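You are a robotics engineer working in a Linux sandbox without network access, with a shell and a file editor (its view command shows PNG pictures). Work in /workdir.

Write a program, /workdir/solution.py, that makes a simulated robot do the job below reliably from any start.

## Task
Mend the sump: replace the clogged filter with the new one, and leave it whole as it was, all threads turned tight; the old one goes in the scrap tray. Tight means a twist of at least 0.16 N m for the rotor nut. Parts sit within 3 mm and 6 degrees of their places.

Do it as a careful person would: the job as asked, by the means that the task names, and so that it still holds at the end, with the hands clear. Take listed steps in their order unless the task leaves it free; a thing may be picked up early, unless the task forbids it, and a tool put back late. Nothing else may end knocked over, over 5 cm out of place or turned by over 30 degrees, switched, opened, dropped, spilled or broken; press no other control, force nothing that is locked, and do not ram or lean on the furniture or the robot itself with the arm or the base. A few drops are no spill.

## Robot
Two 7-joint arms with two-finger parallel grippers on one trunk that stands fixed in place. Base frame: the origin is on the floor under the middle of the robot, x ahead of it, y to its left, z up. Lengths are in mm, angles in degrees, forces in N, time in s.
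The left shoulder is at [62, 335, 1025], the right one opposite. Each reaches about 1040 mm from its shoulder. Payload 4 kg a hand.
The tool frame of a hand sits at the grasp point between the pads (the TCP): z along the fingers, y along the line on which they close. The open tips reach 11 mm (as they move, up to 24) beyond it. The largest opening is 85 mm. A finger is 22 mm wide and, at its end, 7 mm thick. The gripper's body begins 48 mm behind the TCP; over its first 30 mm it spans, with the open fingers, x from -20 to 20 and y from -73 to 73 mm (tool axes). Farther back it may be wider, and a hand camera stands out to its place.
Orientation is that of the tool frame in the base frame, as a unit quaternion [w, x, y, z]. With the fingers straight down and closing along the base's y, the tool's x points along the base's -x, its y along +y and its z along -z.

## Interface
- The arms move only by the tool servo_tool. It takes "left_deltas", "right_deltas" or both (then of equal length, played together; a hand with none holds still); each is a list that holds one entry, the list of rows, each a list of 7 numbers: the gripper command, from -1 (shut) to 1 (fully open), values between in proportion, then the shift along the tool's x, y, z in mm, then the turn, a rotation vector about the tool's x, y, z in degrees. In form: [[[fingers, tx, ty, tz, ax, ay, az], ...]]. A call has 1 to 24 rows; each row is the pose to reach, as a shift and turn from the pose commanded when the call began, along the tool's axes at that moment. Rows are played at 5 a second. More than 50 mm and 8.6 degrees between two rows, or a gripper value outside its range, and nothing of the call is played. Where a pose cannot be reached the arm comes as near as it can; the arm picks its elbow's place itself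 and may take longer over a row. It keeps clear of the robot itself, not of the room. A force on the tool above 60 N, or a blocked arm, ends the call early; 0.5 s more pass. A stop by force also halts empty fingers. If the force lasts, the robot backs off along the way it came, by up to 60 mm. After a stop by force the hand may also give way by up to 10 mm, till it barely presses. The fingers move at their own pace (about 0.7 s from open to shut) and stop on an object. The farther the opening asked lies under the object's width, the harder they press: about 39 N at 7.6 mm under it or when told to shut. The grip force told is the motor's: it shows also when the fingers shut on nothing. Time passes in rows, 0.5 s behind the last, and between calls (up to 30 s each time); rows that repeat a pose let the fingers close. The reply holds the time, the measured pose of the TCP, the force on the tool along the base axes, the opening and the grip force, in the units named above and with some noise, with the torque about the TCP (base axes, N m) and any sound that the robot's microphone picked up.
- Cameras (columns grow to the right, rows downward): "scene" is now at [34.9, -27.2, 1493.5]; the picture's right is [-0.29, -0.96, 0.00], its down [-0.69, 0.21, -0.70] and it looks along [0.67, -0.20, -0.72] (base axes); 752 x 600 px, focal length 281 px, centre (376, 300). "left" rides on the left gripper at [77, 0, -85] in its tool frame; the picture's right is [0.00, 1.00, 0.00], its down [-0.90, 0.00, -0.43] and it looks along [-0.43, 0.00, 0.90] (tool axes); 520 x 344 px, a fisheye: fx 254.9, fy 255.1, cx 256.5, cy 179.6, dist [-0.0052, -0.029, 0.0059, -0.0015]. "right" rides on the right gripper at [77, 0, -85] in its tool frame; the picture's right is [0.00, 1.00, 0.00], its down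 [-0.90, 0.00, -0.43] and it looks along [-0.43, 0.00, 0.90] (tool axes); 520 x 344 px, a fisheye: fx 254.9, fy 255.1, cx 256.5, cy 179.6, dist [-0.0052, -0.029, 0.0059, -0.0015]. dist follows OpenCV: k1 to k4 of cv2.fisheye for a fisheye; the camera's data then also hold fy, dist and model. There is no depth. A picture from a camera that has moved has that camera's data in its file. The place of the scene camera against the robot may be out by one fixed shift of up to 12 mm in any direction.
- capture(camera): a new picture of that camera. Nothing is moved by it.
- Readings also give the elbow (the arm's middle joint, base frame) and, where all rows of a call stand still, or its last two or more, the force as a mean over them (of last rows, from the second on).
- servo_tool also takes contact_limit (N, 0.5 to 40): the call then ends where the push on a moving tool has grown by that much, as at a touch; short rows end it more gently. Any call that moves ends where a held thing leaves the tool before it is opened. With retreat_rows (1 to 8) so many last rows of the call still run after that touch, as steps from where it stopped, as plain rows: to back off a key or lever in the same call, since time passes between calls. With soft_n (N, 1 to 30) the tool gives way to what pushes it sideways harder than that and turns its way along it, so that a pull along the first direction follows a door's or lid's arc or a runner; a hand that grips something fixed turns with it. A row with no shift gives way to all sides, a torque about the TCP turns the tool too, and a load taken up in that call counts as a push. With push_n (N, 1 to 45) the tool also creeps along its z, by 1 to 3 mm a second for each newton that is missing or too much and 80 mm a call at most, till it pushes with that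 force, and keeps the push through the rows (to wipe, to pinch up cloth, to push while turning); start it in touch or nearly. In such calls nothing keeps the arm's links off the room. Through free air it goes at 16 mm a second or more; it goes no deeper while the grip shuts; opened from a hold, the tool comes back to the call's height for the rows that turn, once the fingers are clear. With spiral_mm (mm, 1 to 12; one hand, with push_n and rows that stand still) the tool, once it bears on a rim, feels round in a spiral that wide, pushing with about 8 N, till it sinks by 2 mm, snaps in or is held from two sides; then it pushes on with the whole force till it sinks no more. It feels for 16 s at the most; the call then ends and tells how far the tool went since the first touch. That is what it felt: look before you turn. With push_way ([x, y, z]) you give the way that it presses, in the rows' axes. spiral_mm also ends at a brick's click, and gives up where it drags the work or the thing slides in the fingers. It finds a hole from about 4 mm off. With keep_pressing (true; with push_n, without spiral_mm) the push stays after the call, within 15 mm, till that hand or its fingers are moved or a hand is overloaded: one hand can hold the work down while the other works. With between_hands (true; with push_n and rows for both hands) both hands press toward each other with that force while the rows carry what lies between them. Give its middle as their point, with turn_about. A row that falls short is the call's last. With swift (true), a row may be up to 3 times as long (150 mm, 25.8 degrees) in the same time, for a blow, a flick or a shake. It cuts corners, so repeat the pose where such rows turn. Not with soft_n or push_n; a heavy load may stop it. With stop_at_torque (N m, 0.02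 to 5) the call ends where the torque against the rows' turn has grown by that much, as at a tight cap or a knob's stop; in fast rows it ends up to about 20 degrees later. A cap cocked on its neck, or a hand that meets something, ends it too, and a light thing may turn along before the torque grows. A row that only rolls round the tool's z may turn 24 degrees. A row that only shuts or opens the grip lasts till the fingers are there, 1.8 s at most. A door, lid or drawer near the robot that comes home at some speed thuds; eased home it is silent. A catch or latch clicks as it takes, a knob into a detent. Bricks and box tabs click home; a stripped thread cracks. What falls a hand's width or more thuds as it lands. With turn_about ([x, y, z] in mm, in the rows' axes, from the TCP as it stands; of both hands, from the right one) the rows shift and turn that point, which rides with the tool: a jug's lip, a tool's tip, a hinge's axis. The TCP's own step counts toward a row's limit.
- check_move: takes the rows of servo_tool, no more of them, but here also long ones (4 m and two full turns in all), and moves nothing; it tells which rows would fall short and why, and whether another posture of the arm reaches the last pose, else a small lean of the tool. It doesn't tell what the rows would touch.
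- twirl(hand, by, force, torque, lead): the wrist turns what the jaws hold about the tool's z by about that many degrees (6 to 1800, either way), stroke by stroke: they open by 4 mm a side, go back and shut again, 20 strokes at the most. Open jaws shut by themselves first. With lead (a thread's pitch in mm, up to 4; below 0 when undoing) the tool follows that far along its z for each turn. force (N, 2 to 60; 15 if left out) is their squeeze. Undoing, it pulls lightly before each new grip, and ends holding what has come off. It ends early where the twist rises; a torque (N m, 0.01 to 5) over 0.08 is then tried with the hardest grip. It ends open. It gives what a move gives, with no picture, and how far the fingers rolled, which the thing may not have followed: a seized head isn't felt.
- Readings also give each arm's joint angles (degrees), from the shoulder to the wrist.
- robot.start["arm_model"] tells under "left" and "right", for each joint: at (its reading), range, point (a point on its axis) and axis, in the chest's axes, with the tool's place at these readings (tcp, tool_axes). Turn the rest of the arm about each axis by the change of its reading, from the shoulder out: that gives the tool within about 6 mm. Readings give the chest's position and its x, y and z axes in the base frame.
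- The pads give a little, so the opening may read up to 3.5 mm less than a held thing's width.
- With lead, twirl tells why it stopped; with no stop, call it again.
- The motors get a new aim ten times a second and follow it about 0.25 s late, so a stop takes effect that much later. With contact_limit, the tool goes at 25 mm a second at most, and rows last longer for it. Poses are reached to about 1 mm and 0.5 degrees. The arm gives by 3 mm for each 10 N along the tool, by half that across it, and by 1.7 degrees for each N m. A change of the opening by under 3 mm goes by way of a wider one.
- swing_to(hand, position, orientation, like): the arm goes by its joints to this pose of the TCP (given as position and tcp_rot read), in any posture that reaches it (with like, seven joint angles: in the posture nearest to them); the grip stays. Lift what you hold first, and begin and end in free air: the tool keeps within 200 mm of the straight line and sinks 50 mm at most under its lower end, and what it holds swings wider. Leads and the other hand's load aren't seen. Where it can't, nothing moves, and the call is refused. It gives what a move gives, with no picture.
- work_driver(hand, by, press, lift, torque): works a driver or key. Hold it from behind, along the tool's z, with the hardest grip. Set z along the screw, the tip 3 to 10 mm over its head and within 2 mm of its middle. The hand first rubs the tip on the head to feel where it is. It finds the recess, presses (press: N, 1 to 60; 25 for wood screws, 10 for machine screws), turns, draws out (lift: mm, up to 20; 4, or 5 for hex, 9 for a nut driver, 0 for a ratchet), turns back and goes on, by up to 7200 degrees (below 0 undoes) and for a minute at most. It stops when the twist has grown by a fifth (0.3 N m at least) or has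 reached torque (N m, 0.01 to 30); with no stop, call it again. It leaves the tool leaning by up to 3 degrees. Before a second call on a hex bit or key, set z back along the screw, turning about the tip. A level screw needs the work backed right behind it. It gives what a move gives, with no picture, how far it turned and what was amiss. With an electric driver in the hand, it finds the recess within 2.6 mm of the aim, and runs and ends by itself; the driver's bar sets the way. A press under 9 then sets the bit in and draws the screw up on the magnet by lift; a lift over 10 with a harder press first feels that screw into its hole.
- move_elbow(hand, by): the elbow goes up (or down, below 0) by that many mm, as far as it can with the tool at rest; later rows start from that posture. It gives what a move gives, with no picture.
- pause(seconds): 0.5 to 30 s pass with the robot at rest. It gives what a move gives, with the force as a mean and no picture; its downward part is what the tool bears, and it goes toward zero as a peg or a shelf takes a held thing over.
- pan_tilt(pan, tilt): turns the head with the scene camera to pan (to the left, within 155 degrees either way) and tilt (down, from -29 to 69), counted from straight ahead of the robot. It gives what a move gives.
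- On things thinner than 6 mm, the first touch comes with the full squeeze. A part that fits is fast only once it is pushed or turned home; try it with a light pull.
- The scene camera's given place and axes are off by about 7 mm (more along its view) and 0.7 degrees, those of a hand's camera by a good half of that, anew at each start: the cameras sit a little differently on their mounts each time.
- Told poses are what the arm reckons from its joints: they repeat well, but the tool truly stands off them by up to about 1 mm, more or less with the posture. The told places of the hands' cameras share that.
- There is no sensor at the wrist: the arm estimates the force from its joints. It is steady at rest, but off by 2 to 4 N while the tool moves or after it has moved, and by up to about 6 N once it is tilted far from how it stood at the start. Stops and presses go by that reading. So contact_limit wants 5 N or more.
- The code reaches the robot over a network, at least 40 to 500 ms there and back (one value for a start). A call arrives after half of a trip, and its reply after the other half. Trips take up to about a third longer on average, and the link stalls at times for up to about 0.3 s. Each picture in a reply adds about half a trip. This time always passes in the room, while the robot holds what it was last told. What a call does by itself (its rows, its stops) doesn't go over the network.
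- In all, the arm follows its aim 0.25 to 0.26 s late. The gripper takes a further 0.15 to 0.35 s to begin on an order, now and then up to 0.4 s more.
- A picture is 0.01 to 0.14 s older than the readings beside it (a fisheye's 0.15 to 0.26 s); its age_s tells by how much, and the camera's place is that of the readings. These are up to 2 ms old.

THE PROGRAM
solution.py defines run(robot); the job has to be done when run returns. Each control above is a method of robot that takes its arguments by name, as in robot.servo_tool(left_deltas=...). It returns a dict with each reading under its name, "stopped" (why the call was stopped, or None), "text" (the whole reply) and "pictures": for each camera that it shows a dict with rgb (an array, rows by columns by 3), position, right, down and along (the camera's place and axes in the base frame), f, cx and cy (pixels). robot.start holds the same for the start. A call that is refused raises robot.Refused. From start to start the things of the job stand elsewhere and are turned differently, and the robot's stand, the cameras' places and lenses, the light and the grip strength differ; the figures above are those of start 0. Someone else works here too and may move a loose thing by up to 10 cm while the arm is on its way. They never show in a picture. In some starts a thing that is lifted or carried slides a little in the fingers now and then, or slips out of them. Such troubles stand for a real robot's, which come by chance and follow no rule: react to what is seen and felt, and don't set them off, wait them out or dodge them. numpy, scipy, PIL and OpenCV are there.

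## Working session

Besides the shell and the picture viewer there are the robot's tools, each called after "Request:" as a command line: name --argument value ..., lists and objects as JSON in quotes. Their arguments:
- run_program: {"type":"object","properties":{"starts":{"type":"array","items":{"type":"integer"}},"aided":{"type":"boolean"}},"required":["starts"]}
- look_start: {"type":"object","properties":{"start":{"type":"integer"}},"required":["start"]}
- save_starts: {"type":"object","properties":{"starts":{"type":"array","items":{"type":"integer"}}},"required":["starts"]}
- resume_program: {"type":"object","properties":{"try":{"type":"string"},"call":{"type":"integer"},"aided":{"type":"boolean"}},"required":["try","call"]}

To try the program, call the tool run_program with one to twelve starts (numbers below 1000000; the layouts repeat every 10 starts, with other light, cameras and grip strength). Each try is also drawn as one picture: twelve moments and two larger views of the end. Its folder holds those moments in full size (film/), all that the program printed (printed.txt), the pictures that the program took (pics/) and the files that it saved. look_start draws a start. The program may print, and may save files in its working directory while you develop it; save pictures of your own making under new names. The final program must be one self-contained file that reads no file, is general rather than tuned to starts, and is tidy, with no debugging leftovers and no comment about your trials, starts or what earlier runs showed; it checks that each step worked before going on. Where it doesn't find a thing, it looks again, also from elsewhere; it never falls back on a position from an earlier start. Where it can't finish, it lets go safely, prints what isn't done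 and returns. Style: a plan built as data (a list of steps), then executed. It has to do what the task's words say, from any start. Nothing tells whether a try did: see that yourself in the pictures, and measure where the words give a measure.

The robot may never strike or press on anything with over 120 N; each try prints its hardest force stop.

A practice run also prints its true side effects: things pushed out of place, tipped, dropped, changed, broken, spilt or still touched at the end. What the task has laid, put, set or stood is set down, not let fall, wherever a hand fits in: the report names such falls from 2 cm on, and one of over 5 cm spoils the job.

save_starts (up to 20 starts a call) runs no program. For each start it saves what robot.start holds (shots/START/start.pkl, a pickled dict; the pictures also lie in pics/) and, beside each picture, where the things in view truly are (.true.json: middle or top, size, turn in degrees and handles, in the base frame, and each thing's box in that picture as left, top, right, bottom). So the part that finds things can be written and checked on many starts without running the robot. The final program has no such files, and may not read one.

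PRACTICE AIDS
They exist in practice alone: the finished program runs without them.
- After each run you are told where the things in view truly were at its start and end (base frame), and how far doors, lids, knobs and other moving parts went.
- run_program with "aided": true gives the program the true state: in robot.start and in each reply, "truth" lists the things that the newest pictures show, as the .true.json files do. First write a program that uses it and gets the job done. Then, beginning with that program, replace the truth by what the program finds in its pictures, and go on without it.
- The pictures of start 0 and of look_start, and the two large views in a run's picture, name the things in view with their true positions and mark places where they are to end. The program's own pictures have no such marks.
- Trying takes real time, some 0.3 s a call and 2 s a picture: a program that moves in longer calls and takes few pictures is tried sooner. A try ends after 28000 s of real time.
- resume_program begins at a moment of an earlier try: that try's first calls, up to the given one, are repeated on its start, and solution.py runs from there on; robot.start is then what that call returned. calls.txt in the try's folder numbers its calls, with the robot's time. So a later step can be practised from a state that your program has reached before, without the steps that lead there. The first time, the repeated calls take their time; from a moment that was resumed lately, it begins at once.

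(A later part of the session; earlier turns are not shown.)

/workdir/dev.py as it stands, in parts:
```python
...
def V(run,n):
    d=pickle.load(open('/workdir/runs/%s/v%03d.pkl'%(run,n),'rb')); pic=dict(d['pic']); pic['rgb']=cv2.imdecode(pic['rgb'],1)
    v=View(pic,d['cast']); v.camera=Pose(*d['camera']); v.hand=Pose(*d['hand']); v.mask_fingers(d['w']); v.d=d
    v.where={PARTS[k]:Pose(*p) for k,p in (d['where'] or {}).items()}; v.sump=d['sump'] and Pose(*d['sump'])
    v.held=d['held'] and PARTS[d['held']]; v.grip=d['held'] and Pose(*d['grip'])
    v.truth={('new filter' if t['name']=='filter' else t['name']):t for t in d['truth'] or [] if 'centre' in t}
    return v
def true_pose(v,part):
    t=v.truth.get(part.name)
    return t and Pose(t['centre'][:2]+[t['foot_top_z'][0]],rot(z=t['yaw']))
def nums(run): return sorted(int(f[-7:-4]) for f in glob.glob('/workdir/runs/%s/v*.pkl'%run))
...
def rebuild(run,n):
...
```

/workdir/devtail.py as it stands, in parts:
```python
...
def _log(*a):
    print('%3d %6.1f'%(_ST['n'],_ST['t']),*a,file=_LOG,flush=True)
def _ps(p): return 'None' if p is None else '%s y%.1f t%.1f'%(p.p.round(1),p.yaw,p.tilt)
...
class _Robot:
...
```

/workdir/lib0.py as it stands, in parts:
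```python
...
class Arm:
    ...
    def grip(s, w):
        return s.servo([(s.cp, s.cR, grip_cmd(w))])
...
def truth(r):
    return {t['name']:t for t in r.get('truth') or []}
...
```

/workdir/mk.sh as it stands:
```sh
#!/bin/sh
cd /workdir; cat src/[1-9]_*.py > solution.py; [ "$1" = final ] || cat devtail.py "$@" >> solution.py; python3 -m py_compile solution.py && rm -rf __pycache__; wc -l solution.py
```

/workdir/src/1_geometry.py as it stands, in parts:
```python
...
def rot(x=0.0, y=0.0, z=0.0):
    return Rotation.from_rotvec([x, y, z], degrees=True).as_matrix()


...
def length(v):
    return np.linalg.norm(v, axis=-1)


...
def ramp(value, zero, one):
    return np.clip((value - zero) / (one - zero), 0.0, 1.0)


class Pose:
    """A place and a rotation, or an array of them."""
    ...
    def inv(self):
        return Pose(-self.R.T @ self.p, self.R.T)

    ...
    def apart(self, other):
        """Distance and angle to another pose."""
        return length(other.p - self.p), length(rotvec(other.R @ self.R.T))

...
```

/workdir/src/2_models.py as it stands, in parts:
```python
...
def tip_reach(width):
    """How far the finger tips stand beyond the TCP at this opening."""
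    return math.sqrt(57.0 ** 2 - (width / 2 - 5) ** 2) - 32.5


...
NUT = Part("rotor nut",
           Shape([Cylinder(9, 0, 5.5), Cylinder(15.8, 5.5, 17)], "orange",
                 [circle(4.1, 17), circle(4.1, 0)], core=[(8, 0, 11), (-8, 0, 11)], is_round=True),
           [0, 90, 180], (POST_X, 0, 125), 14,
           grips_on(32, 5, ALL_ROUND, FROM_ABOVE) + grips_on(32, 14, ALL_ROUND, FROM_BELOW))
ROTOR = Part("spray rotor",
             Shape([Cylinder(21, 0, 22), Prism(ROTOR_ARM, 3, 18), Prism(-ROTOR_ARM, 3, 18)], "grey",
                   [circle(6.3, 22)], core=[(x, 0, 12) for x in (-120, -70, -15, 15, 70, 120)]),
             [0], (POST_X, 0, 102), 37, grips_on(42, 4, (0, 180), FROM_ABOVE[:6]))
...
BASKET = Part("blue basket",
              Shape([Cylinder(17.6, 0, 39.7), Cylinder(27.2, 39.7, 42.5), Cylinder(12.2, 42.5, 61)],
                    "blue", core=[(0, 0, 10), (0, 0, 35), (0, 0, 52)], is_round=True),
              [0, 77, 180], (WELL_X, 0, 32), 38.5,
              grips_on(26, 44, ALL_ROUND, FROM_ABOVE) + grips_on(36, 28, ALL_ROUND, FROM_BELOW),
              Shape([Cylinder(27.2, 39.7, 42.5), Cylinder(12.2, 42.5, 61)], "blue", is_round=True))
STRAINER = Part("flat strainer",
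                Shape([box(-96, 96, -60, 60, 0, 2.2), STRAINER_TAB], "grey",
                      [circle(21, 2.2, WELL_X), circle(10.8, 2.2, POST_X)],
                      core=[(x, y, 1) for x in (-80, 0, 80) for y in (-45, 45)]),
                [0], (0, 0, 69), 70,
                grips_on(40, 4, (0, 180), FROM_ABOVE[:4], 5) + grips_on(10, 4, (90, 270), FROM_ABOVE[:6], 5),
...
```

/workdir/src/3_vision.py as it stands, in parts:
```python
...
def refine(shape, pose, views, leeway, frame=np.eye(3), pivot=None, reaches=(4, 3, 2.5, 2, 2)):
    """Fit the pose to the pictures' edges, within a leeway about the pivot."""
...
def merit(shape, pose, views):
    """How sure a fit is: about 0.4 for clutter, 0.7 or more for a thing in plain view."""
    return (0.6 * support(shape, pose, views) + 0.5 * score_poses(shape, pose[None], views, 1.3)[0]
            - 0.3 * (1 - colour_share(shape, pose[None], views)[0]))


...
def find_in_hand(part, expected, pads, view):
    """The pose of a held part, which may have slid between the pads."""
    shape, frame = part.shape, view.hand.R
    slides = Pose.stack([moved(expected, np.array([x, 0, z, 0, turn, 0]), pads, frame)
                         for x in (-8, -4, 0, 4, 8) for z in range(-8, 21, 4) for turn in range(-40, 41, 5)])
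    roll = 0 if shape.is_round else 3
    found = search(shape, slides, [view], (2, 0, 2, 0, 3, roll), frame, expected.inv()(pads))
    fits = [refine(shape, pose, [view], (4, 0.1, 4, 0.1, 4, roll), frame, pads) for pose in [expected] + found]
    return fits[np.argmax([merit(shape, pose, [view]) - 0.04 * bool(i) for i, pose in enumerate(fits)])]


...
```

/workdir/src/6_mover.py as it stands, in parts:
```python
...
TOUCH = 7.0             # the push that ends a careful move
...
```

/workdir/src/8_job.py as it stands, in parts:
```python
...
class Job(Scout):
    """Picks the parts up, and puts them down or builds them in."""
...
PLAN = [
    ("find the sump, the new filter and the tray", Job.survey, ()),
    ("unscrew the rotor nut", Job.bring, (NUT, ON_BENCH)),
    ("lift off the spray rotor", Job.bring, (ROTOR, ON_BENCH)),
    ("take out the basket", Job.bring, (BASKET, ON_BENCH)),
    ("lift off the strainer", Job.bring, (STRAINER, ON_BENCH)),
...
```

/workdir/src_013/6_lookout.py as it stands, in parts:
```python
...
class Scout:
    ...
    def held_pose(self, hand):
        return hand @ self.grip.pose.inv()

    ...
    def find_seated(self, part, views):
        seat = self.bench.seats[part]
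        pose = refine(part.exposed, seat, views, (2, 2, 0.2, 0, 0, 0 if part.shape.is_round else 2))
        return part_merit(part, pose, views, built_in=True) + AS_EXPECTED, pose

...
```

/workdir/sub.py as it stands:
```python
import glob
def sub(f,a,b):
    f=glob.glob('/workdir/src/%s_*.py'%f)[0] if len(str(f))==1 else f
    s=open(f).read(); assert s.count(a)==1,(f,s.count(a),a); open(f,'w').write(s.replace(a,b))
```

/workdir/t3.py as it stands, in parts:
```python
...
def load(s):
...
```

View /workdir/v/a.png

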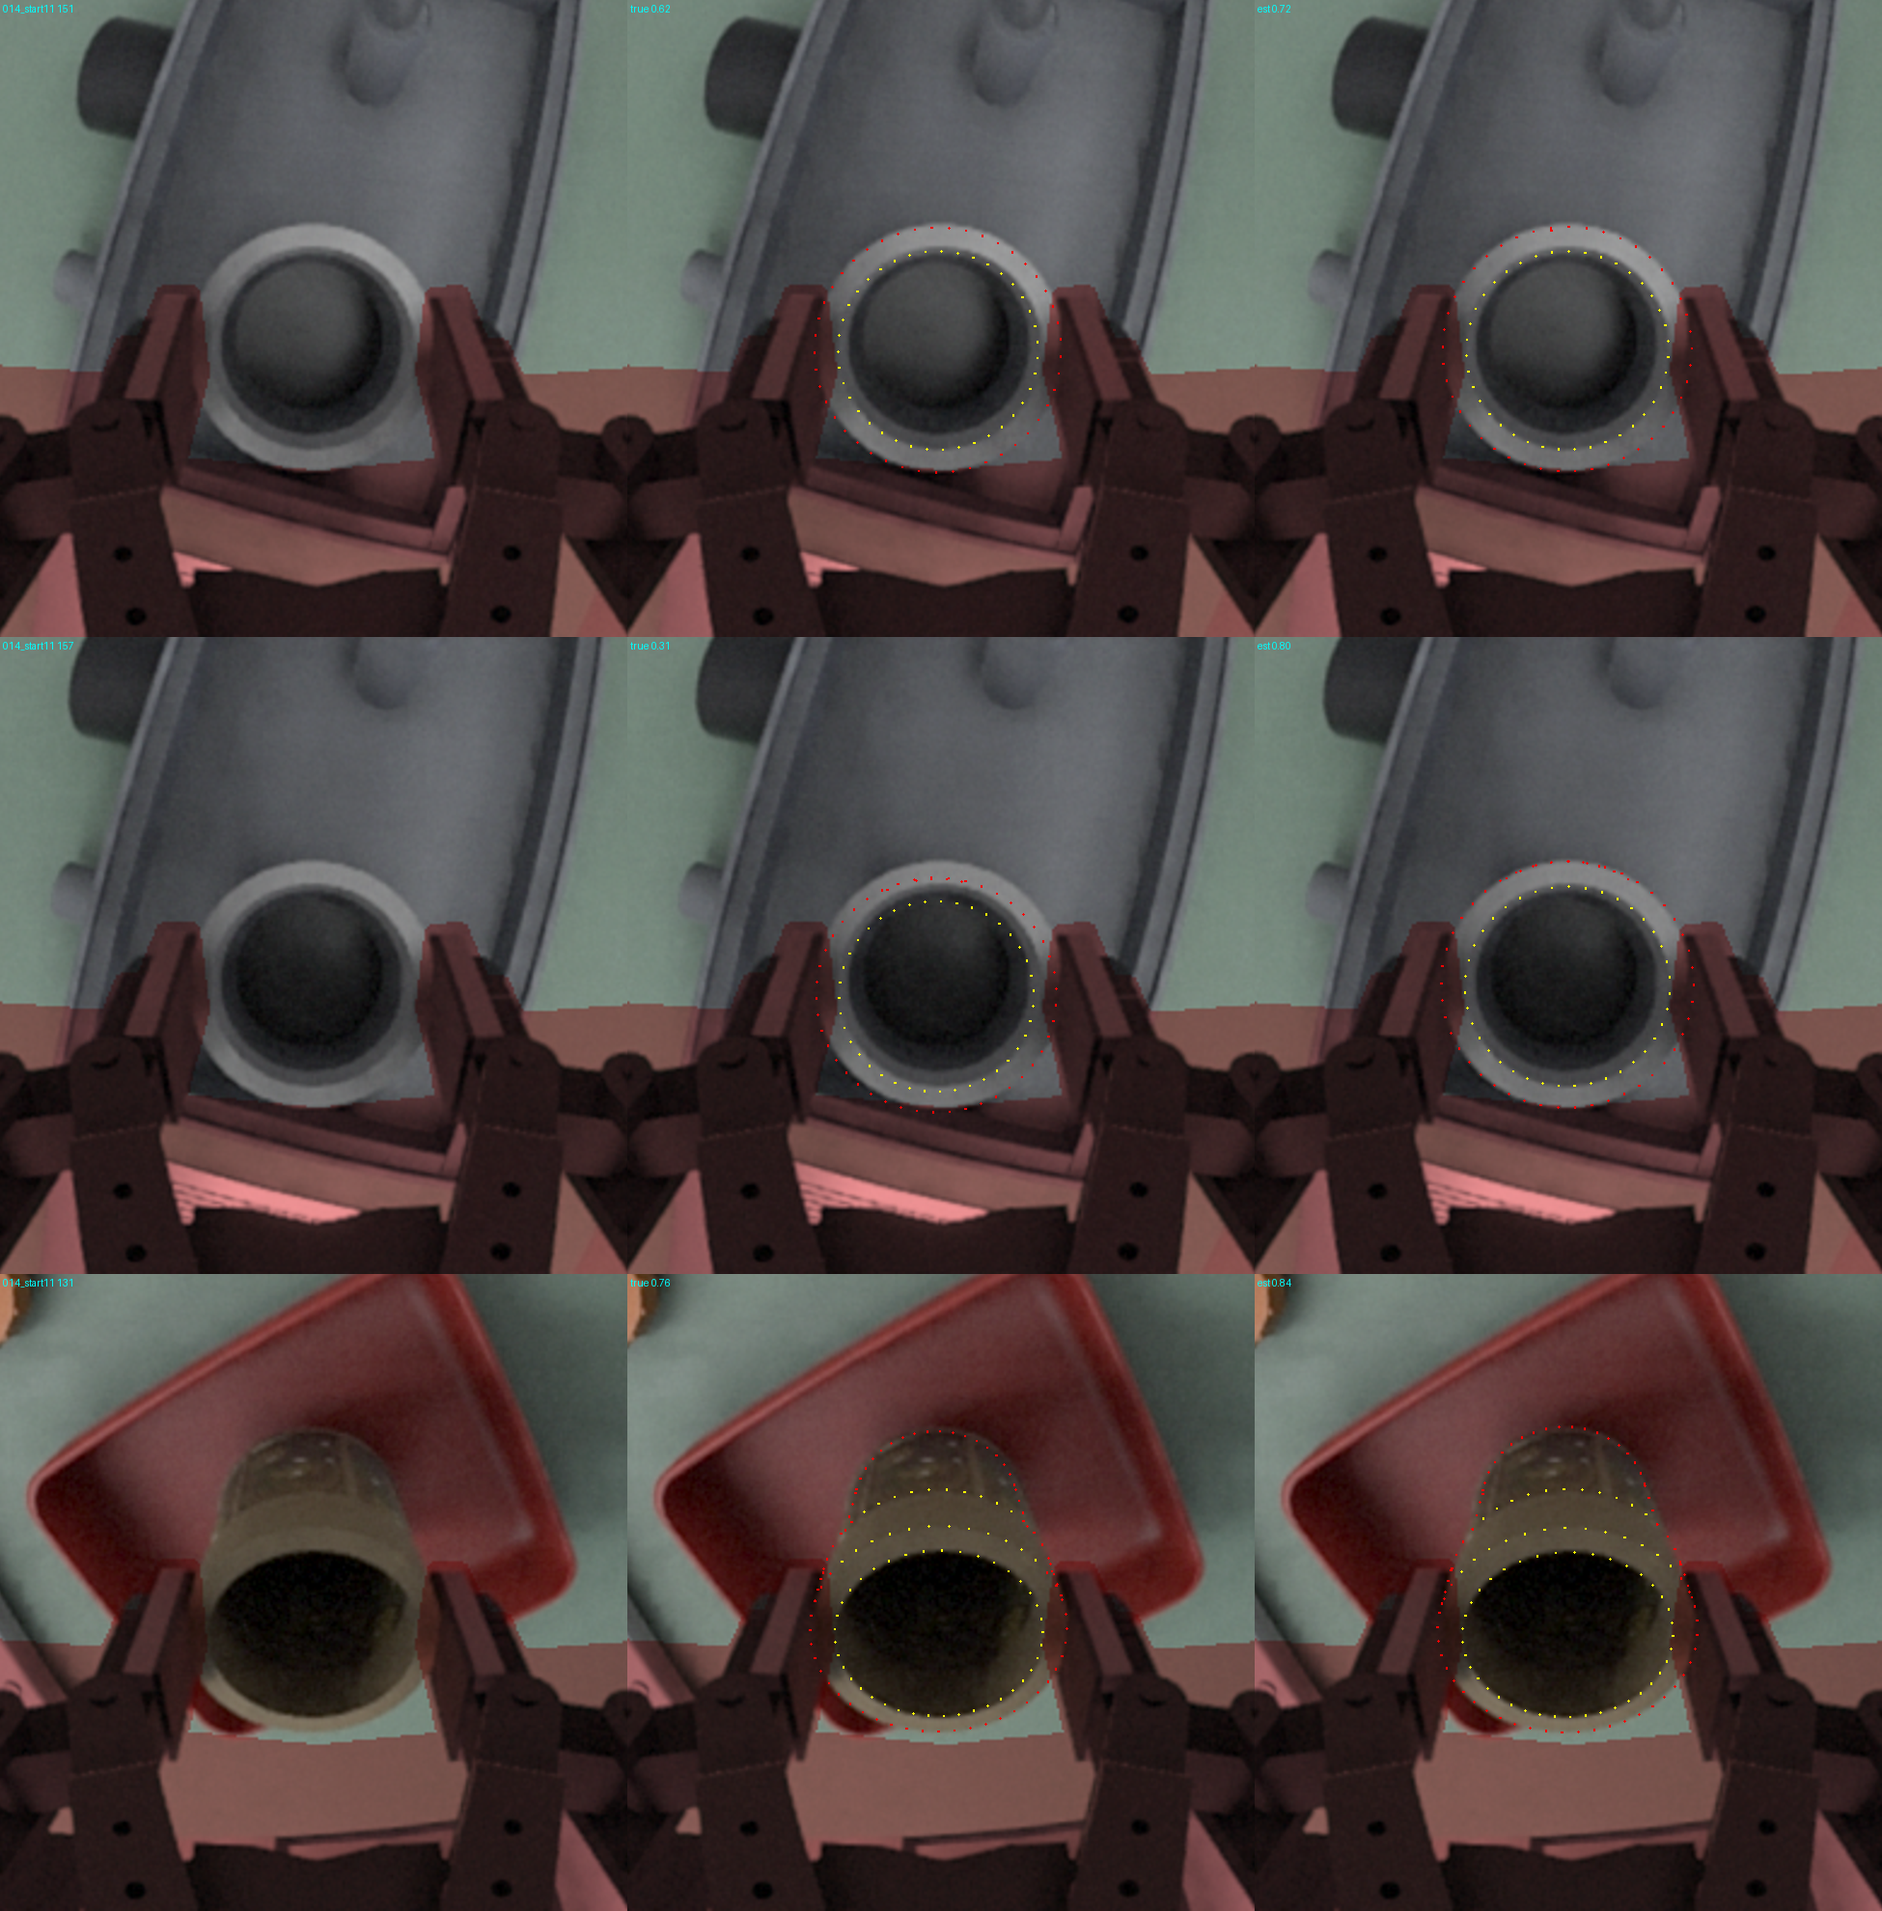

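```bash
cd /workdir && python3 - <<'E'
from sub import sub
sub(3,'''    return fits[np.argmax([merit(shape, pose, [view]) - 0.04 * bool(i) for i, pose in enumerate(fits)])]
''','''    return max(fits, key=lambda pose: merit(shape, pose, [view]) - 0.16 * ramp(sum(fits[0].apart(pose)), 0, 10))
''')
sub(2,"(-120, -70, -15, 15, 70, 120)","(-120, -75, -35, 35, 75, 120)")
E
cat > t11.py <<'E'
from dev import *
import re
# in-hand fits again on all held views, from the pose believed before the look
for run in sorted(glob.glob('runs/01[34]_*')):
    run=run[5:]; prev=None
    for n in nums(run):
        d=pickle.load(open('/workdir/runs/%s/v%03d.pkl'%(run,n),'rb'))
        if not d['held']: continue
        line=[l for l in open('runs/%s/log.txt'%run) if l.startswith('%3d '%n) and 'INHAND' in l]
        if not line: continue
        v=V(run,n); p=v.held; est=v.hand@v.grip.inv(); tp=true_pose(v,p); t=v.truth.get(p.name)
        dd,rr=[np.array(x.split(),float) for x in re.findall(r'\[([^\]]*)\]',line[0])[:2]]
        H=v.hand.R
        exp=Pose(est.p-H@dd,rot(*(H@rr)).T@est.R) if (length(dd)>1.8 or length(rr)>2.2) and run[:3]=='014' else est
        w={NUT:32,ROTOR:42,BASKET:26,STRAINER:40}.get(p,52)
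        f=find_in_hand(p,exp,v.hand([0,0,tip_reach(w)-8]),v)
        if t:
            e=f(p.shape.middle)-t['centre']
            if length(e[:2])>2.2 or abs(f.tilt-t['tilt'])>2.5 or max(f.apart(exp))>3: print(run,n,p.name,'err',e.round(1),'tilt %.1f true %d'%(f.tilt,t['tilt']),'moved %.1f %.1f'%f.apart(exp))
for run,n in [('014_start11',274),('014_start11',276),('014_start11',279)]:
    J,v=rebuild(run,n); print(J.find_seated(ROTOR,[v])[0])
E
python3 t11.py
cat > drop.py <<'E'


# ======== practice only: let parts fall on purpose, to exercise the recovery
_RNG=np.random.default_rng(int(_tm.time()*1e6)%2**32); _D={'left':None,'job':None,'done':set()}
_P=0.55
_pick0=Job.pick
def _pick(j,part,to):
    _D['job']=j; key=(part.name,to); _D['left']=None
    if key not in _D['done']:
        _D['done'].add(key)
        if _RNG.random()<_P: _D['left']=int(_RNG.integers(2,75))
    return _pick0(j,part,to)
Job.pick=_pick
_ga=_Robot.__getattr__
def _ga2(s,k):
    g=_ga(s,k)
    if k!='servo_tool': return g
    def h(**a):
        j=_D['job']; rows=a.get('right_deltas',[[]])[0]
        if _D['left'] is not None and j.held and a.get('contact_limit')!=TOUCH and 'push_n' not in a:
            i=_D['left']; _D['left']-=len(rows)
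            if i<len(rows):
                _D['left']=None; _log('DROP',j.held.name,'row',i,'of',len(rows),'at',_ps(j.held_pose(j.arm.pose@Pose(rows[i][1:4],rot(*rows[i][4:])))))
                rows=[list(r) for r in rows[:i+4]]
                while len(rows)<min(i+4,24): rows.append(list(rows[-1]))
                for r in rows[min(i,20):]: r[0]=(j.grip.width+8)/42.5-1
                r=g(right_deltas=[rows]); r=dict(r); r['stopped']='the held thing left the tool'; return r
        return g(**a)
    return h
_Robot.__getattr__=_ga2
del PLAN[11]
E
./mk.sh drop.py; grep -h -B1 -A3 "left the tool" runs/013_start[03]/log.txt | cut -c1-420
```

```text
013_start1 112 clogged filter err [ 2.4 -0.5  2. ] tilt 0.9 true 0 moved 2.6 1.1
013_start6 208 rotor nut err [1.  0.1 0.2] tilt 0.9 true 1 moved 4.4 0.7
013_start7 118 clogged filter err [ 2.3 -0.1  1.5] tilt 0.3 true 1 moved 0.2 0.1
013_start9 56 spray rotor err [ 0.5 -0.8 -0.8] tilt 0.6 true 0 moved 1.6 4.6
013_start9 112 clogged filter err [ 2.2 -0.3  1.2] tilt 1.1 true 0 moved 1.6 1.1
013_start9 132 new filter err [2.8 1.5 0.7] tilt 1.0 true 0 moved 2.2 0.9
013_start9 153 flat strainer err [ 0.5  0.3 -0.3] tilt 1.2 true 0 moved 4.8 1.5
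014_start0 40 rotor nut err [-0.7  0.7  1.1] tilt 1.6 true 0 moved 4.2 1.3
014_start0 64 spray rotor err [-0.7  0.1 -0.2] tilt 1.3 true 0 moved 1.1 3.7
014_start0 126 clogged filter err [1.  2.1 1.2] tilt 1.4 true 0 moved 3.3 1.0
014_start0 209 spray rotor err [-0.5  0.  -0.3] tilt 0.9 true 0 moved 1.6 3.7
014_start11 131 clogged filter err [ 1.2 -0.5  1.6] tilt 1.1 true 0 moved 4.2 1.4
014_start11 151 new filter err [ 0.  -2.7  1.5] tilt 5.2 true 0 moved 6.7 5.2
014_start11 157 new filter err [ 0.6 -4.6  2.7] tilt 2.6 true 6 moved 3.7 2.6
014_start11 161 new filter err [-0.4 -3.7  3.1] tilt 5.2 true 3 moved 0.4 0.5
014_start3 127 clogged filter err [2.3 0.6 1.5] tilt 0.7 true 0 moved 3.9 0.7
014_start3 131 clogged filter err [ 2.8 -0.8  1.8] tilt 0.1 true 1 moved 0.3 0.2
0.7958607479096768
0.7752487721192421
0.733682699061263
1844 solution.py
 55  366.4    . servo_tool 24  [585.1, -609.4, 913.9] F [0.2, -0.5, 1.3] w 42.1 q [-18, 46, 22, 64, -16, 73, -38]  
 56  369.4    . servo_tool 10  [577.3, -638.9, 843.0] F [-1.3, -1.8, 1.1] w 0.0 q [-20, 51, 24, 67, -20, 66, -46] STOP: stopped in row 10 (right hand): the held thing left the tool; the commanded pose is now the measured one {'heard': 'thud'} 
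 56  369.4 TROUBLE it slipped out of the fingers
 57  372.1    . servo_tool 10  [576.8, -639.2, 957.2] F [-1.5, -1.8, 0.8] w 84.8 q [-26, 44, 11, 57, -8, 79, 5]  
 58  372.1 SEE spray rotor 0.91 [ 577.9 -638.8  738.9] y90.2 t0.0 TRUE [578.0, -640.0, 751.0] y90.0 t0 z740.0 0.2s
--
 73  390.3    . servo_tool 3 {'contact_limit': 25} [668.6, -58.9, 895.0] F [0.7, -0.8, -0.9] w 25.6 q [25, 57, 2, 41, -2, 81, 1]  
 74  393.1    . servo_tool 9  [593.4, 75.1, 884.6] F [1.6, -0.3, 0.7] w 0.0 q [38, 59, 1, 41, -1, 81, -7] STOP: stopped in row 9 (right hand): the held thing left the tool; the commanded pose is now the measured one  
 74  393.1 TROUBLE it slipped out of the fingers
 75  394.7    . servo_tool 5  [588.1, 70.0, 976.4] F [1.8, -0.4, -0.2] w 84.8 q [37, 52, 0, 37, 0, 88, 0] {'heard': 'thud, thud'} 
 76  394.7 SEE blue basket 0.00 None TRUE [455.0, 316.0, 24.0] y82.0 t78 z-9.0 0.0s
```

```bash
cd /workdir && python3 - <<'E'
from sub import sub
sub(3,'''    fits = [refine(shape, pose, [view], (4, 0.1, 4, 0.1, 4, roll), frame, pads) for pose in [expected] + found]
    return max(fits, key=lambda pose: merit(shape, pose, [view]) - 0.16 * ramp(sum(fits[0].apart(pose)), 0, 10))
''','''    fits = [refine(shape, pose, [view], (2, 0.1, 2, 0.1, give, roll), frame, pads)
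            for pose in [expected] + found for give in (0.1, 2)]
    return max(fits, key=lambda pose: merit(shape, pose, [view]) - 0.15 * ramp(expected.apart(pose)[1], 0, 7))
''')
sub('drop.py','''                rows=[list(r) for r in rows[:i+4]]
''','''                rows=[list(r) for r in rows[:i+4 if _RNG.random()<.5 else 24]]
''')
sub('drop.py','''for r in rows[min(i,20):]: r[0]''','''for r in rows[min(i,20):i+4]: r[0]''')
E
python3 t11.py; ./mk.sh drop.py
```

```text
013_start1 112 clogged filter err [ 2.2 -0.5  1.9] tilt 0.9 true 0 moved 2.3 1.2
013_start4 39 rotor nut err [-1.3 -0.8 -2.7] tilt 1.2 true 1 moved 4.6 0.9
013_start4 128 new filter err [0.8 1.  0.3] tilt 1.3 true 0 moved 3.2 1.1
013_start5 107 clogged filter err [ 1.  -2.   1.8] tilt 1.1 true 0 moved 3.7 1.3
013_start6 39 rotor nut err [-0.4  0.8 -0.9] tilt 1.0 true 1 moved 3.2 0.7
013_start6 110 clogged filter err [ 1.6 -1.   1.1] tilt 1.3 true 0 moved 3.1 1.4
013_start6 208 rotor nut err [ 0.5  0.1 -0.3] tilt 0.5 true 1 moved 3.7 0.3
013_start7 215 rotor nut err [1.8 1.5 1.8] tilt 1.2 true 0 moved 1.9 1.0
013_start9 56 spray rotor err [ 0.5 -1.  -0.6] tilt 0.5 true 0 moved 1.4 4.6
013_start9 112 clogged filter err [ 2.2 -0.3  1.2] tilt 1.1 true 0 moved 1.6 1.1
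013_start9 153 flat strainer err [ 0.5  0.2 -0.3] tilt 0.5 true 0 moved 4.9 0.9
014_start0 64 spray rotor err [-0.6  0.3 -0.2] tilt 0.5 true 0 moved 0.9 3.4
014_start0 126 clogged filter err [0.9 2.  1.1] tilt 1.1 true 0 moved 3.1 0.8
014_start0 130 clogged filter err [2.1 0.5 1.2] tilt 0.1 true 1 moved 0.1 0.0
014_start0 209 spray rotor err [-0.5  0.1 -0.3] tilt 0.8 true 0 moved 1.5 3.7
014_start11 131 clogged filter err [ 1.2 -0.5  1.6] tilt 1.1 true 0 moved 4.1 1.4
014_start11 157 new filter err [ 0.2 -3.3  1.9] tilt 0.2 true 6 moved 1.1 0.0
014_start11 161 new filter err [-0.3 -3.8  3.1] tilt 5.4 true 3 moved 0.2 0.3
014_start3 127 clogged filter err [2.3 0.6 1.5] tilt 0.7 true 0 moved 3.9 0.7
014_start3 131 clogged filter err [ 2.6 -0.7  1.6] tilt 0.2 true 1 moved 0.2 0.1
0.7958607479096768
0.7752487721192421
0.733682699061263
1845 solution.py
```

```bash
cd /workdir && python3 - <<'E'
from sub import sub
sub(3,'''    return max(fits, key=lambda pose: merit(shape, pose, [view]) - 0.15 * ramp(expected.apart(pose)[1], 0, 7))
''','''    return max(fits, key=lambda pose: merit(shape, pose, [view])
               - ramp(np.array(expected.apart(pose)), 0, 7) @ [0.07, 0.13])
''')
E
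python3 t11.py; ./mk.sh drop.py
```

```text
013_start1 112 clogged filter err [ 2.2 -0.5  1.9] tilt 0.9 true 0 moved 2.3 1.2
013_start5 107 clogged filter err [ 1.  -2.   1.8] tilt 1.1 true 0 moved 3.7 1.3
013_start6 39 rotor nut err [-0.4  0.8 -0.9] tilt 1.0 true 1 moved 3.2 0.7
013_start6 110 clogged filter err [ 1.6 -1.   1.1] tilt 1.3 true 0 moved 3.1 1.4
013_start6 208 rotor nut err [ 0.5  0.1 -0.3] tilt 0.5 true 1 moved 3.7 0.3
013_start9 56 spray rotor err [ 0.5 -1.  -0.6] tilt 0.5 true 0 moved 1.4 4.6
013_start9 112 clogged filter err [ 2.2 -0.3  1.2] tilt 1.1 true 0 moved 1.6 1.1
013_start9 153 flat strainer err [ 0.5  0.2 -0.3] tilt 0.5 true 0 moved 4.9 0.9
014_start0 64 spray rotor err [-0.6  0.3 -0.2] tilt 0.5 true 0 moved 0.9 3.4
014_start0 126 clogged filter err [0.9 2.  1.1] tilt 1.1 true 0 moved 3.1 0.8
014_start0 130 clogged filter err [2.1 0.5 1.2] tilt 0.1 true 1 moved 0.1 0.0
014_start0 209 spray rotor err [-0.5  0.1 -0.3] tilt 0.8 true 0 moved 1.5 3.7
014_start11 131 clogged filter err [ 1.1 -0.5  1.6] tilt 0.9 true 0 moved 3.9 1.2
014_start11 157 new filter err [ 0.2 -3.3  1.9] tilt 0.2 true 6 moved 1.1 0.0
014_start11 161 new filter err [-0.3 -3.8  3.1] tilt 5.4 true 3 moved 0.2 0.3
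014_start3 127 clogged filter err [2.3 0.6 1.5] tilt 0.7 true 0 moved 3.9 0.7
014_start3 131 clogged filter err [ 2.7 -0.8  1.7] tilt 0.3 true 1 moved 0.1 0.0
0.7958607479096768
0.7752487721192421
0.733682699061263
1846 solution.py
```

Request:
run_program --starts '[0,1,2,3,4,5,6,7,8,9,10,13]' --aided true

```text
start 0: the program ran to its end; ended at 1067 s after 364 calls; force stops 0; side effects: none; picture: runs/015_start0/film.png
truly, at the start (base frame, mm): filter middle [727.0, -19.0, 771.0], turned 126.0 degrees; flat strainer middle [668.0, -205.0, 819.0], turned -90.0 degrees; blue basket middle [668.0, -160.0, 802.0], turned -90.0 degrees; spray rotor middle [668.0, -250.0, 853.0], turned -90.0 degrees; rotor nut middle [668.0, -250.0, 874.0], turned -90.0 degrees; scrap tray top [709.0, -558.0, 744.0], turned -113.0 degrees
truly, at the end (base frame, mm): filter middle [667.0, -161.0, 777.0], turned 161.0 degrees; flat strainer middle [667.0, -206.0, 819.0], turned -90.0 degrees; blue basket middle [668.0, -159.0, 802.0], turned 28.0 degrees; spray rotor middle [832.0, -141.0, 751.0], turned -75.0 degrees; rotor nut middle [623.0, -505.0, 748.0], turned -128.0 degrees; clogged filter middle [713.0, -553.0, 775.0], turned -42.0 degrees; scrap tray top [709.0, -558.0, 744.0], turned -113.0 degrees
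blue basket: it slipped out of the fingers
clogged filter: it slipped out of the fingers
blue basket: it does not go in
blue basket: it does not go in
spray rotor: it slipped out of the fingers
spray rotor: it cannot be gripped where it lies
spray rotor: it cannot be gripped where it lies
spray rotor: it cannot be gripped where it lies
spray rotor: it cannot be gripped where it lies
spray rotor: it cannot be gripped where it lies
spray rotor: it cannot be gripped where it lies
Stopped: the spray rotor could not be put in the sump. Not done: put the spray rotor back; set the rotor nut on its stud; see that the rotor stands as it did; see that the clogged filter is still in the tray.

start 1: the program ran to its end; ended at 920 s after 303 calls; force stops 0; side effects: none; picture: runs/015_start1/film.png
truly, at the start (base frame, mm): filter middle [833.0, -106.0, 771.0], turned 54.0 degrees; flat strainer middle [668.0, -155.0, 819.0], turned -90.0 degrees; blue basket middle [668.0, -110.0, 802.0], turned -90.0 degrees; spray rotor middle [668.0, -200.0, 853.0], turned -90.0 degrees; rotor nut middle [668.0, -200.0, 874.0], turned -90.0 degrees; scrap tray top [681.0, -486.0, 744.0], turned -67.0 degrees; scrap tray middle [681.0, -486.0, 757.0], turned -67.0 degrees
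truly, at the end (base frame, mm): filter middle [668.0, -110.0, 777.0], turned 172.0 degrees; flat strainer middle [669.0, -154.0, 819.0], turned -90.0 degrees; blue basket middle [669.0, -109.0, 802.0], turned -101.0 degrees; spray rotor middle [752.0, -304.0, 751.0], turned -170.0 degrees; rotor nut middle [762.0, -369.0, 748.0], turned -88.0 degrees; clogged filter middle [681.0, -487.0, 775.0], turned 119.0 degrees; scrap tray top [682.0, -486.0, 744.0], turned -67.0 degrees
rotor nut: it slipped out of the fingers
spray rotor: it slipped out of the fingers
clogged filter: it slipped out of the fingers
new filter: it slipped out of the fingers
flat strainer: it slipped out of the fingers
spray rotor: it cannot be gripped where it lies
spray rotor: it cannot be gripped where it lies
spray rotor: it cannot be gripped where it lies
spray rotor: it cannot be gripped where it lies
spray rotor: it cannot be gripped where it lies
spray rotor: it cannot be gripped where it lies
spray rotor: it cannot be gripped where it lies
Stopped: the spray rotor could not be put in the sump. Not done: put the spray rotor back; set the rotor nut on its stud; see that the rotor stands as it did; see that the clogged filter is still in the tray.

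start 2: the program ran to its end; ended at 933 s after 333 calls; force stops 0; side effects: none; picture: runs/015_start2/film.png
truly, at the start (base frame, mm): filter middle [682.0, 130.0, 771.0], turned 28.0 degrees; flat strainer middle [668.0, -155.0, 819.0], turned -90.0 degrees; blue basket middle [668.0, -110.0, 802.0], turned -90.0 degrees; spray rotor middle [668.0, -200.0, 853.0], turned -90.0 degrees; rotor nut middle [668.0, -200.0, 874.0], turned -90.0 degrees; scrap tray top [857.0, -569.0, 744.0], turned -89.0 degrees
truly, at the end (base frame, mm): filter middle [667.0, -111.0, 777.0], turned -17.0 degrees; flat strainer middle [668.0, -155.0, 819.0], turned -90.0 degrees; blue basket middle [669.0, -109.0, 802.0], turned -99.0 degrees; spray rotor middle [669.0, -200.0, 853.0], turned -90.0 degrees; rotor nut middle [668.0, -200.0, 881.0], turned 37.0 degrees; clogged filter middle [859.0, -570.0, 775.0], turned -154.0 degrees; scrap tray top [859.0, -570.0, 744.0], turned -89.0 degrees
blue basket: it slipped out of the fingers
new filter: it slipped out of the fingers
The filter is replaced and the sump is whole again.

start 3: the program ran to its end; ended at 867 s after 306 calls; force stops 0; side effects: none; picture: runs/015_start3/film.png
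truly, at the start (base frame, mm): filter middle [804.0, -56.0, 771.0], turned -150.0 degrees; flat strainer middle [668.0, -105.0, 819.0], turned -90.0 degrees; blue basket middle [668.0, -60.0, 802.0], turned -90.0 degrees; spray rotor middle [668.0, -150.0, 853.0], turned -90.0 degrees; rotor nut middle [668.0, -150.0, 874.0], turned -90.0 degrees; scrap tray top [664.0, -609.0, 744.0], turned -114.0 degrees
truly, at the end (base frame, mm): filter middle [669.0, -60.0, 777.0], turned -125.0 degrees; flat strainer middle [669.0, -105.0, 819.0], turned -90.0 degrees; blue basket middle [670.0, -59.0, 802.0], turned -90.0 degrees; spray rotor middle [669.0, -150.0, 853.0], turned -90.0 degrees; rotor nut middle [668.0, -150.0, 881.0], turned -37.0 degrees; clogged filter middle [664.0, -610.0, 775.0], turned -153.0 degrees; scrap tray top [665.0, -610.0, 744.0], turned -114.0 degrees
rotor nut: it slipped out of the fingers
flat strainer: it slipped out of the fingers
flat strainer: it slipped out of the fingers
spray rotor: it slipped out of the fingers
The filter is replaced and the sump is whole again.

start 4: the program did not end by itself; ended at 38 s after 18 calls; force stops 0; side effects: none; picture: runs/015_start4/film.png
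truly, at the start (base frame, mm): filter middle [589.0, -6.0, 771.0], turned 44.0 degrees; flat strainer middle [668.0, -205.0, 819.0], turned -90.0 degrees; blue basket middle [668.0, -160.0, 802.0], turned -90.0 degrees; spray rotor middle [668.0, -250.0, 853.0], turned -90.0 degrees; rotor nut middle [668.0, -250.0, 874.0], turned -90.0 degrees; scrap tray top [830.0, -566.0, 744.0], turned -103.0 degrees
truly, at the end (base frame, mm): filter middle [589.0, -6.0, 771.0], turned 44.0 degrees; flat strainer middle [668.0, -205.0, 819.0], turned -90.0 degrees; blue basket middle [668.0, -160.0, 802.0], turned -90.0 degrees; spray rotor middle [668.0, -250.0, 853.0], turned -90.0 degrees; rotor nut middle [668.0, -250.0, 874.0], turned -90.0 degrees; scrap tray top [830.0, -566.0, 744.0], turned -103.0 degrees; leaflet middle [875.0, -134.0, 873.0], turned -89.0 degrees; scrap tray middle [830.0, -566.0, 757.0], turned -103.0 degrees

start 5: the program ran to its end; ended at 643 s after 181 calls; force stops 0; side effects: none; picture: runs/015_start5/film.png
truly, at the start (base frame, mm): filter middle [725.0, 25.0, 771.0], turned 98.0 degrees; flat strainer middle [668.0, -255.0, 819.0], turned -90.0 degrees; blue basket middle [668.0, -210.0, 802.0], turned -90.0 degrees; spray rotor middle [668.0, -300.0, 853.0], turned -90.0 degrees; rotor nut middle [668.0, -300.0, 874.0], turned -90.0 degrees; scrap tray top [702.0, -744.0, 744.0], turned -106.0 degrees
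truly, at the end (base frame, mm): filter middle [725.0, 25.0, 771.0], turned 98.0 degrees; flat strainer middle [681.0, -454.0, 750.0], turned -166.0 degrees; blue basket middle [639.0, 16.0, 770.0], turned -71.0 degrees; spray rotor middle [699.0, -75.0, 751.0], turned 180.0 degrees; rotor nut middle [668.0, -600.0, 748.0], turned -155.0 degrees; clogged filter middle [657.0, -388.0, 767.0], turned -86.0 degrees; scrap tray top [702.0, -744.0, 744.0], turned -106.0 degrees
spray rotor: it slipped out of the fingers
flat strainer: it slipped out of the fingers
clogged filter: it slipped out of the fingers
clogged filter: it cannot be gripped where it lies
clogged filter: it cannot be gripped where it lies
clogged filter: it cannot be gripped where it lies
clogged filter: it cannot be gripped where it lies
clogged filter: it cannot be gripped where it lies
clogged filter: it cannot be gripped where it lies
Stopped: the clogged filter could not be put in the scrap tray. Not done: put the clogged filter in the scrap tray; put the new filter in; put the strainer back; put the basket back; put the spray rotor back; set the rotor nut on its stud; see that the rotor stands as it did; see that the clogged filter is still in the tray.

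start 6: the program ran to its end; ended at 985 s after 333 calls; force stops 7, the hardest at 70 N; side effects: none; picture: runs/015_start6/film.png
truly, at the start (base frame, mm): filter middle [715.0, -42.0, 771.0], turned -14.0 degrees; flat strainer middle [668.0, -205.0, 819.0], turned -90.0 degrees; blue basket middle [668.0, -160.0, 802.0], turned -90.0 degrees; spray rotor middle [668.0, -250.0, 853.0], turned -90.0 degrees; rotor nut middle [668.0, -250.0, 874.0], turned -90.0 degrees; scrap tray top [774.0, -703.0, 744.0], turned -87.0 degrees
truly, at the end (base frame, mm): filter middle [669.0, -160.0, 777.0], turned -3.0 degrees; flat strainer middle [669.0, -205.0, 819.0], turned -90.0 degrees; blue basket middle [668.0, -160.0, 802.0], turned -58.0 degrees; spray rotor middle [669.0, -249.0, 853.0], turned -113.0 degrees; rotor nut middle [607.0, -339.0, 748.0], turned -141.0 degrees; clogged filter middle [775.0, -704.0, 775.0], turned -175.0 degrees; scrap tray top [775.0, -704.0, 744.0], turned -87.0 degrees
rotor nut: it slipped out of the fingers
blue basket: it slipped out of the fingers
flat strainer: it slipped out of the fingers
blue basket: it slipped out of the fingers
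rotor nut: it slipped out of the fingers
rotor nut: the arm was stopped: stopped in row 12 (right hand): the force on the tool passed its limit at 70 N (the readings are from after the stop); the commanded pose is now the measured one
rotor nut: the arm was stopped: stopped in row 14 (right hand): the force on the tool passed its limit at 68 N (the readings are from after the stop); the commanded pose is now the measured one
rotor nut: the arm was stopped: stopped in row 14 (right hand): the force on the tool passed its limit at 66 N (the readings are from after the stop); the commanded pose is now the measured one
rotor nut: the arm was stopped: stopped in row 14 (right hand): the force on the tool passed its limit at 68 N (the readings are from after the stop); the commanded pose is now the measured one
rotor nut: the arm was stopped: stopped in row 14 (right hand): the force on the tool passed its limit at 68 N (the readings are from after the stop); the commanded pose is now the measured one
rotor nut: the arm was stopped: stopped in row 14 (right hand): the force on the tool passed its limit at 68 N (the readings are from after the stop); the commanded pose is now the measured one
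Stopped: the rotor nut could not be put in the sump. Not done: set the rotor nut on its stud; see that the rotor stands as it did; see that the clogged filter is still in the tray.

start 7: the program ran to its end; ended at 871 s after 296 calls; force stops 0; side effects: sump coarse on the floor; picture: runs/015_start7/film.png
truly, at the start (base frame, mm): filter middle [627.0, 149.0, 771.0], turned -123.0 degrees; flat strainer middle [718.0, -155.0, 819.0], turned -90.0 degrees; blue basket middle [718.0, -110.0, 802.0], turned -90.0 degrees; spray rotor middle [718.0, -200.0, 853.0], turned -90.0 degrees; rotor nut middle [718.0, -200.0, 874.0], turned -90.0 degrees; scrap tray top [680.0, -504.0, 744.0], turned -125.0 degrees
truly, at the end (base frame, mm): filter middle [719.0, -110.0, 777.0], turned -119.0 degrees; flat strainer middle [719.0, -154.0, 819.0], turned -90.0 degrees; spray rotor middle [659.0, 25.0, 751.0], turned -120.0 degrees; rotor nut middle [600.0, -245.0, 748.0], turned -82.0 degrees; clogged filter middle [682.0, -504.0, 775.0], turned -168.0 degrees; scrap tray top [683.0, -505.0, 744.0], turned -125.0 degrees
spray rotor: it slipped out of the fingers
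flat strainer: it slipped out of the fingers
clogged filter: it slipped out of the fingers
blue basket: it slipped out of the fingers
blue basket: the blue basket is not to be seen
blue basket: the blue basket is not to be seen
Stopped: the blue basket could not be put in the sump. Not done: put the basket back; put the spray rotor back; set the rotor nut on its stud; see that the rotor stands as it did; see that the clogged filter is still in the tray.

start 8: the program ran to its end; ended at 705 s after 211 calls; force stops 0; side effects: none; picture: runs/015_start8/film.png
truly, at the start (base frame, mm): filter middle [645.0, 25.0, 771.0], turned -160.0 degrees; flat strainer middle [668.0, -205.0, 819.0], turned -90.0 degrees; blue basket middle [668.0, -160.0, 802.0], turned -90.0 degrees; spray rotor middle [668.0, -250.0, 853.0], turned -90.0 degrees; rotor nut middle [668.0, -250.0, 874.0], turned -90.0 degrees; scrap tray top [731.0, -549.0, 744.0], turned -70.0 degrees
truly, at the end (base frame, mm): filter middle [875.0, 12.0, 766.0], turned 59.0 degrees; flat strainer middle [669.0, -400.0, 750.0], turned 179.0 degrees; blue basket middle [633.0, -16.0, 770.0], turned 1.0 degrees; spray rotor middle [638.0, -654.0, 751.0], turned 105.0 degrees; rotor nut middle [594.0, -39.0, 748.0], turned -53.0 degrees; clogged filter middle [729.0, -548.0, 775.0], turned -146.0 degrees; scrap tray top [731.0, -549.0, 744.0], turned -70.0 degrees
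spray rotor: it slipped out of the fingers
new filter: it slipped out of the fingers
new filter: it cannot be gripped where it lies
new filter: it cannot be gripped where it lies
new filter: it cannot be gripped where it lies
new filter: it cannot be gripped where it lies
new filter: it cannot be gripped where it lies
new filter: it cannot be gripped where it lies
Stopped: the new filter could not be put in the sump. Not done: put the new filter in; put the strainer back; put the basket back; put the spray rotor back; set the rotor nut on its stud; see that the rotor stands as it did; see that the clogged filter is still in the tray.

start 9: the program ran to its end; ended at 911 s after 317 calls; force stops 0; side effects: none; picture: runs/015_start9/film.png
truly, at the start (base frame, mm): filter middle [606.0, -31.0, 771.0], turned 163.0 degrees; flat strainer middle [668.0, -205.0, 819.0], turned -90.0 degrees; blue basket middle [668.0, -160.0, 802.0], turned -90.0 degrees; spray rotor middle [668.0, -250.0, 853.0], turned -90.0 degrees; rotor nut middle [668.0, -250.0, 874.0], turned -90.0 degrees; scrap tray top [729.0, -598.0, 744.0], turned -76.0 degrees
truly, at the end (base frame, mm): filter middle [668.0, -160.0, 777.0], turned -180.0 degrees; flat strainer middle [669.0, -205.0, 819.0], turned -90.0 degrees; blue basket middle [668.0, -159.0, 802.0], turned -81.0 degrees; spray rotor middle [668.0, -250.0, 853.0], turned 90.0 degrees; rotor nut middle [668.0, -250.0, 881.0], turned -66.0 degrees; clogged filter middle [730.0, -598.0, 775.0], turned -151.0 degrees; scrap tray top [730.0, -599.0, 744.0], turned -76.0 degrees
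spray rotor: it slipped out of the fingers
new filter: it slipped out of the fingers
spray rotor: it slipped out of the fingers
The filter is replaced and the sump is whole again.

start 10: the program ran to its end; ended at 907 s after 327 calls; force stops 0; side effects: none; picture: runs/015_start10/film.png
truly, at the start (base frame, mm): filter middle [727.0, -19.0, 771.0], turned 126.0 degrees; flat strainer middle [668.0, -205.0, 819.0], turned -90.0 degrees; blue basket middle [668.0, -160.0, 802.0], turned -90.0 degrees; spray rotor middle [668.0, -250.0, 853.0], turned -90.0 degrees; rotor nut middle [668.0, -250.0, 874.0], turned -90.0 degrees; scrap tray top [710.0, -558.0, 744.0], turned -113.0 degrees
truly, at the end (base frame, mm): filter middle [668.0, -160.0, 777.0], turned 146.0 degrees; flat strainer middle [669.0, -205.0, 819.0], turned -90.0 degrees; blue basket middle [669.0, -159.0, 802.0], turned -86.0 degrees; spray rotor middle [668.0, -250.0, 853.0], turned -90.0 degrees; rotor nut middle [668.0, -250.0, 881.0], turned -97.0 degrees; clogged filter middle [711.0, -557.0, 775.0], turned -163.0 degrees; scrap tray top [710.0, -558.0, 744.0], turned -113.0 degrees
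spray rotor: it slipped out of the fingers
flat strainer: it slipped out of the fingers
clogged filter: it slipped out of the fingers
blue basket: it slipped out of the fingers
The filter is replaced and the sump is whole again.

start 13: the program ran to its end; ended at 655 s after 194 calls; force stops 0; side effects: none; picture: runs/015_start13/film.png
truly, at the start (base frame, mm): filter middle [804.0, -56.0, 771.0], turned -150.0 degrees; flat strainer middle [668.0, -105.0, 819.0], turned -90.0 degrees; blue basket middle [668.0, -60.0, 802.0], turned -90.0 degrees; spray rotor middle [668.0, -150.0, 853.0], turned -90.0 degrees; rotor nut middle [668.0, -150.0, 874.0], turned -90.0 degrees; scrap tray top [664.0, -609.0, 744.0], turned -114.0 degrees
truly, at the end (base frame, mm): filter middle [799.0, -144.0, 766.0], turned 178.0 degrees; flat strainer middle [670.0, -360.0, 750.0], turned 180.0 degrees; blue basket middle [745.0, -260.0, 770.0], turned -102.0 degrees; spray rotor middle [549.0, 30.0, 751.0], turned -90.0 degrees; rotor nut middle [721.0, -462.0, 748.0], turned -103.0 degrees; clogged filter middle [662.0, -609.0, 775.0], turned -152.0 degrees; scrap tray top [664.0, -609.0, 744.0], turned -114.0 degrees
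rotor nut: it slipped out of the fingers
blue basket: it slipped out of the fingers
new filter: it slipped out of the fingers
new filter: it cannot be gripped where it lies
new filter: it cannot be gripped where it lies
new filter: it cannot be gripped where it lies
new filter: it cannot be gripped where it lies
new filter: it cannot be gripped where it lies
new filter: it cannot be gripped where it lies
Stopped: the new filter could not be put in the sump. Not done: put the new filter in; put the strainer back; put the basket back; put the spray rotor back; set the rotor nut on its stud; see that the rotor stands as it did; see that the clogged filter is still in the tray.
```

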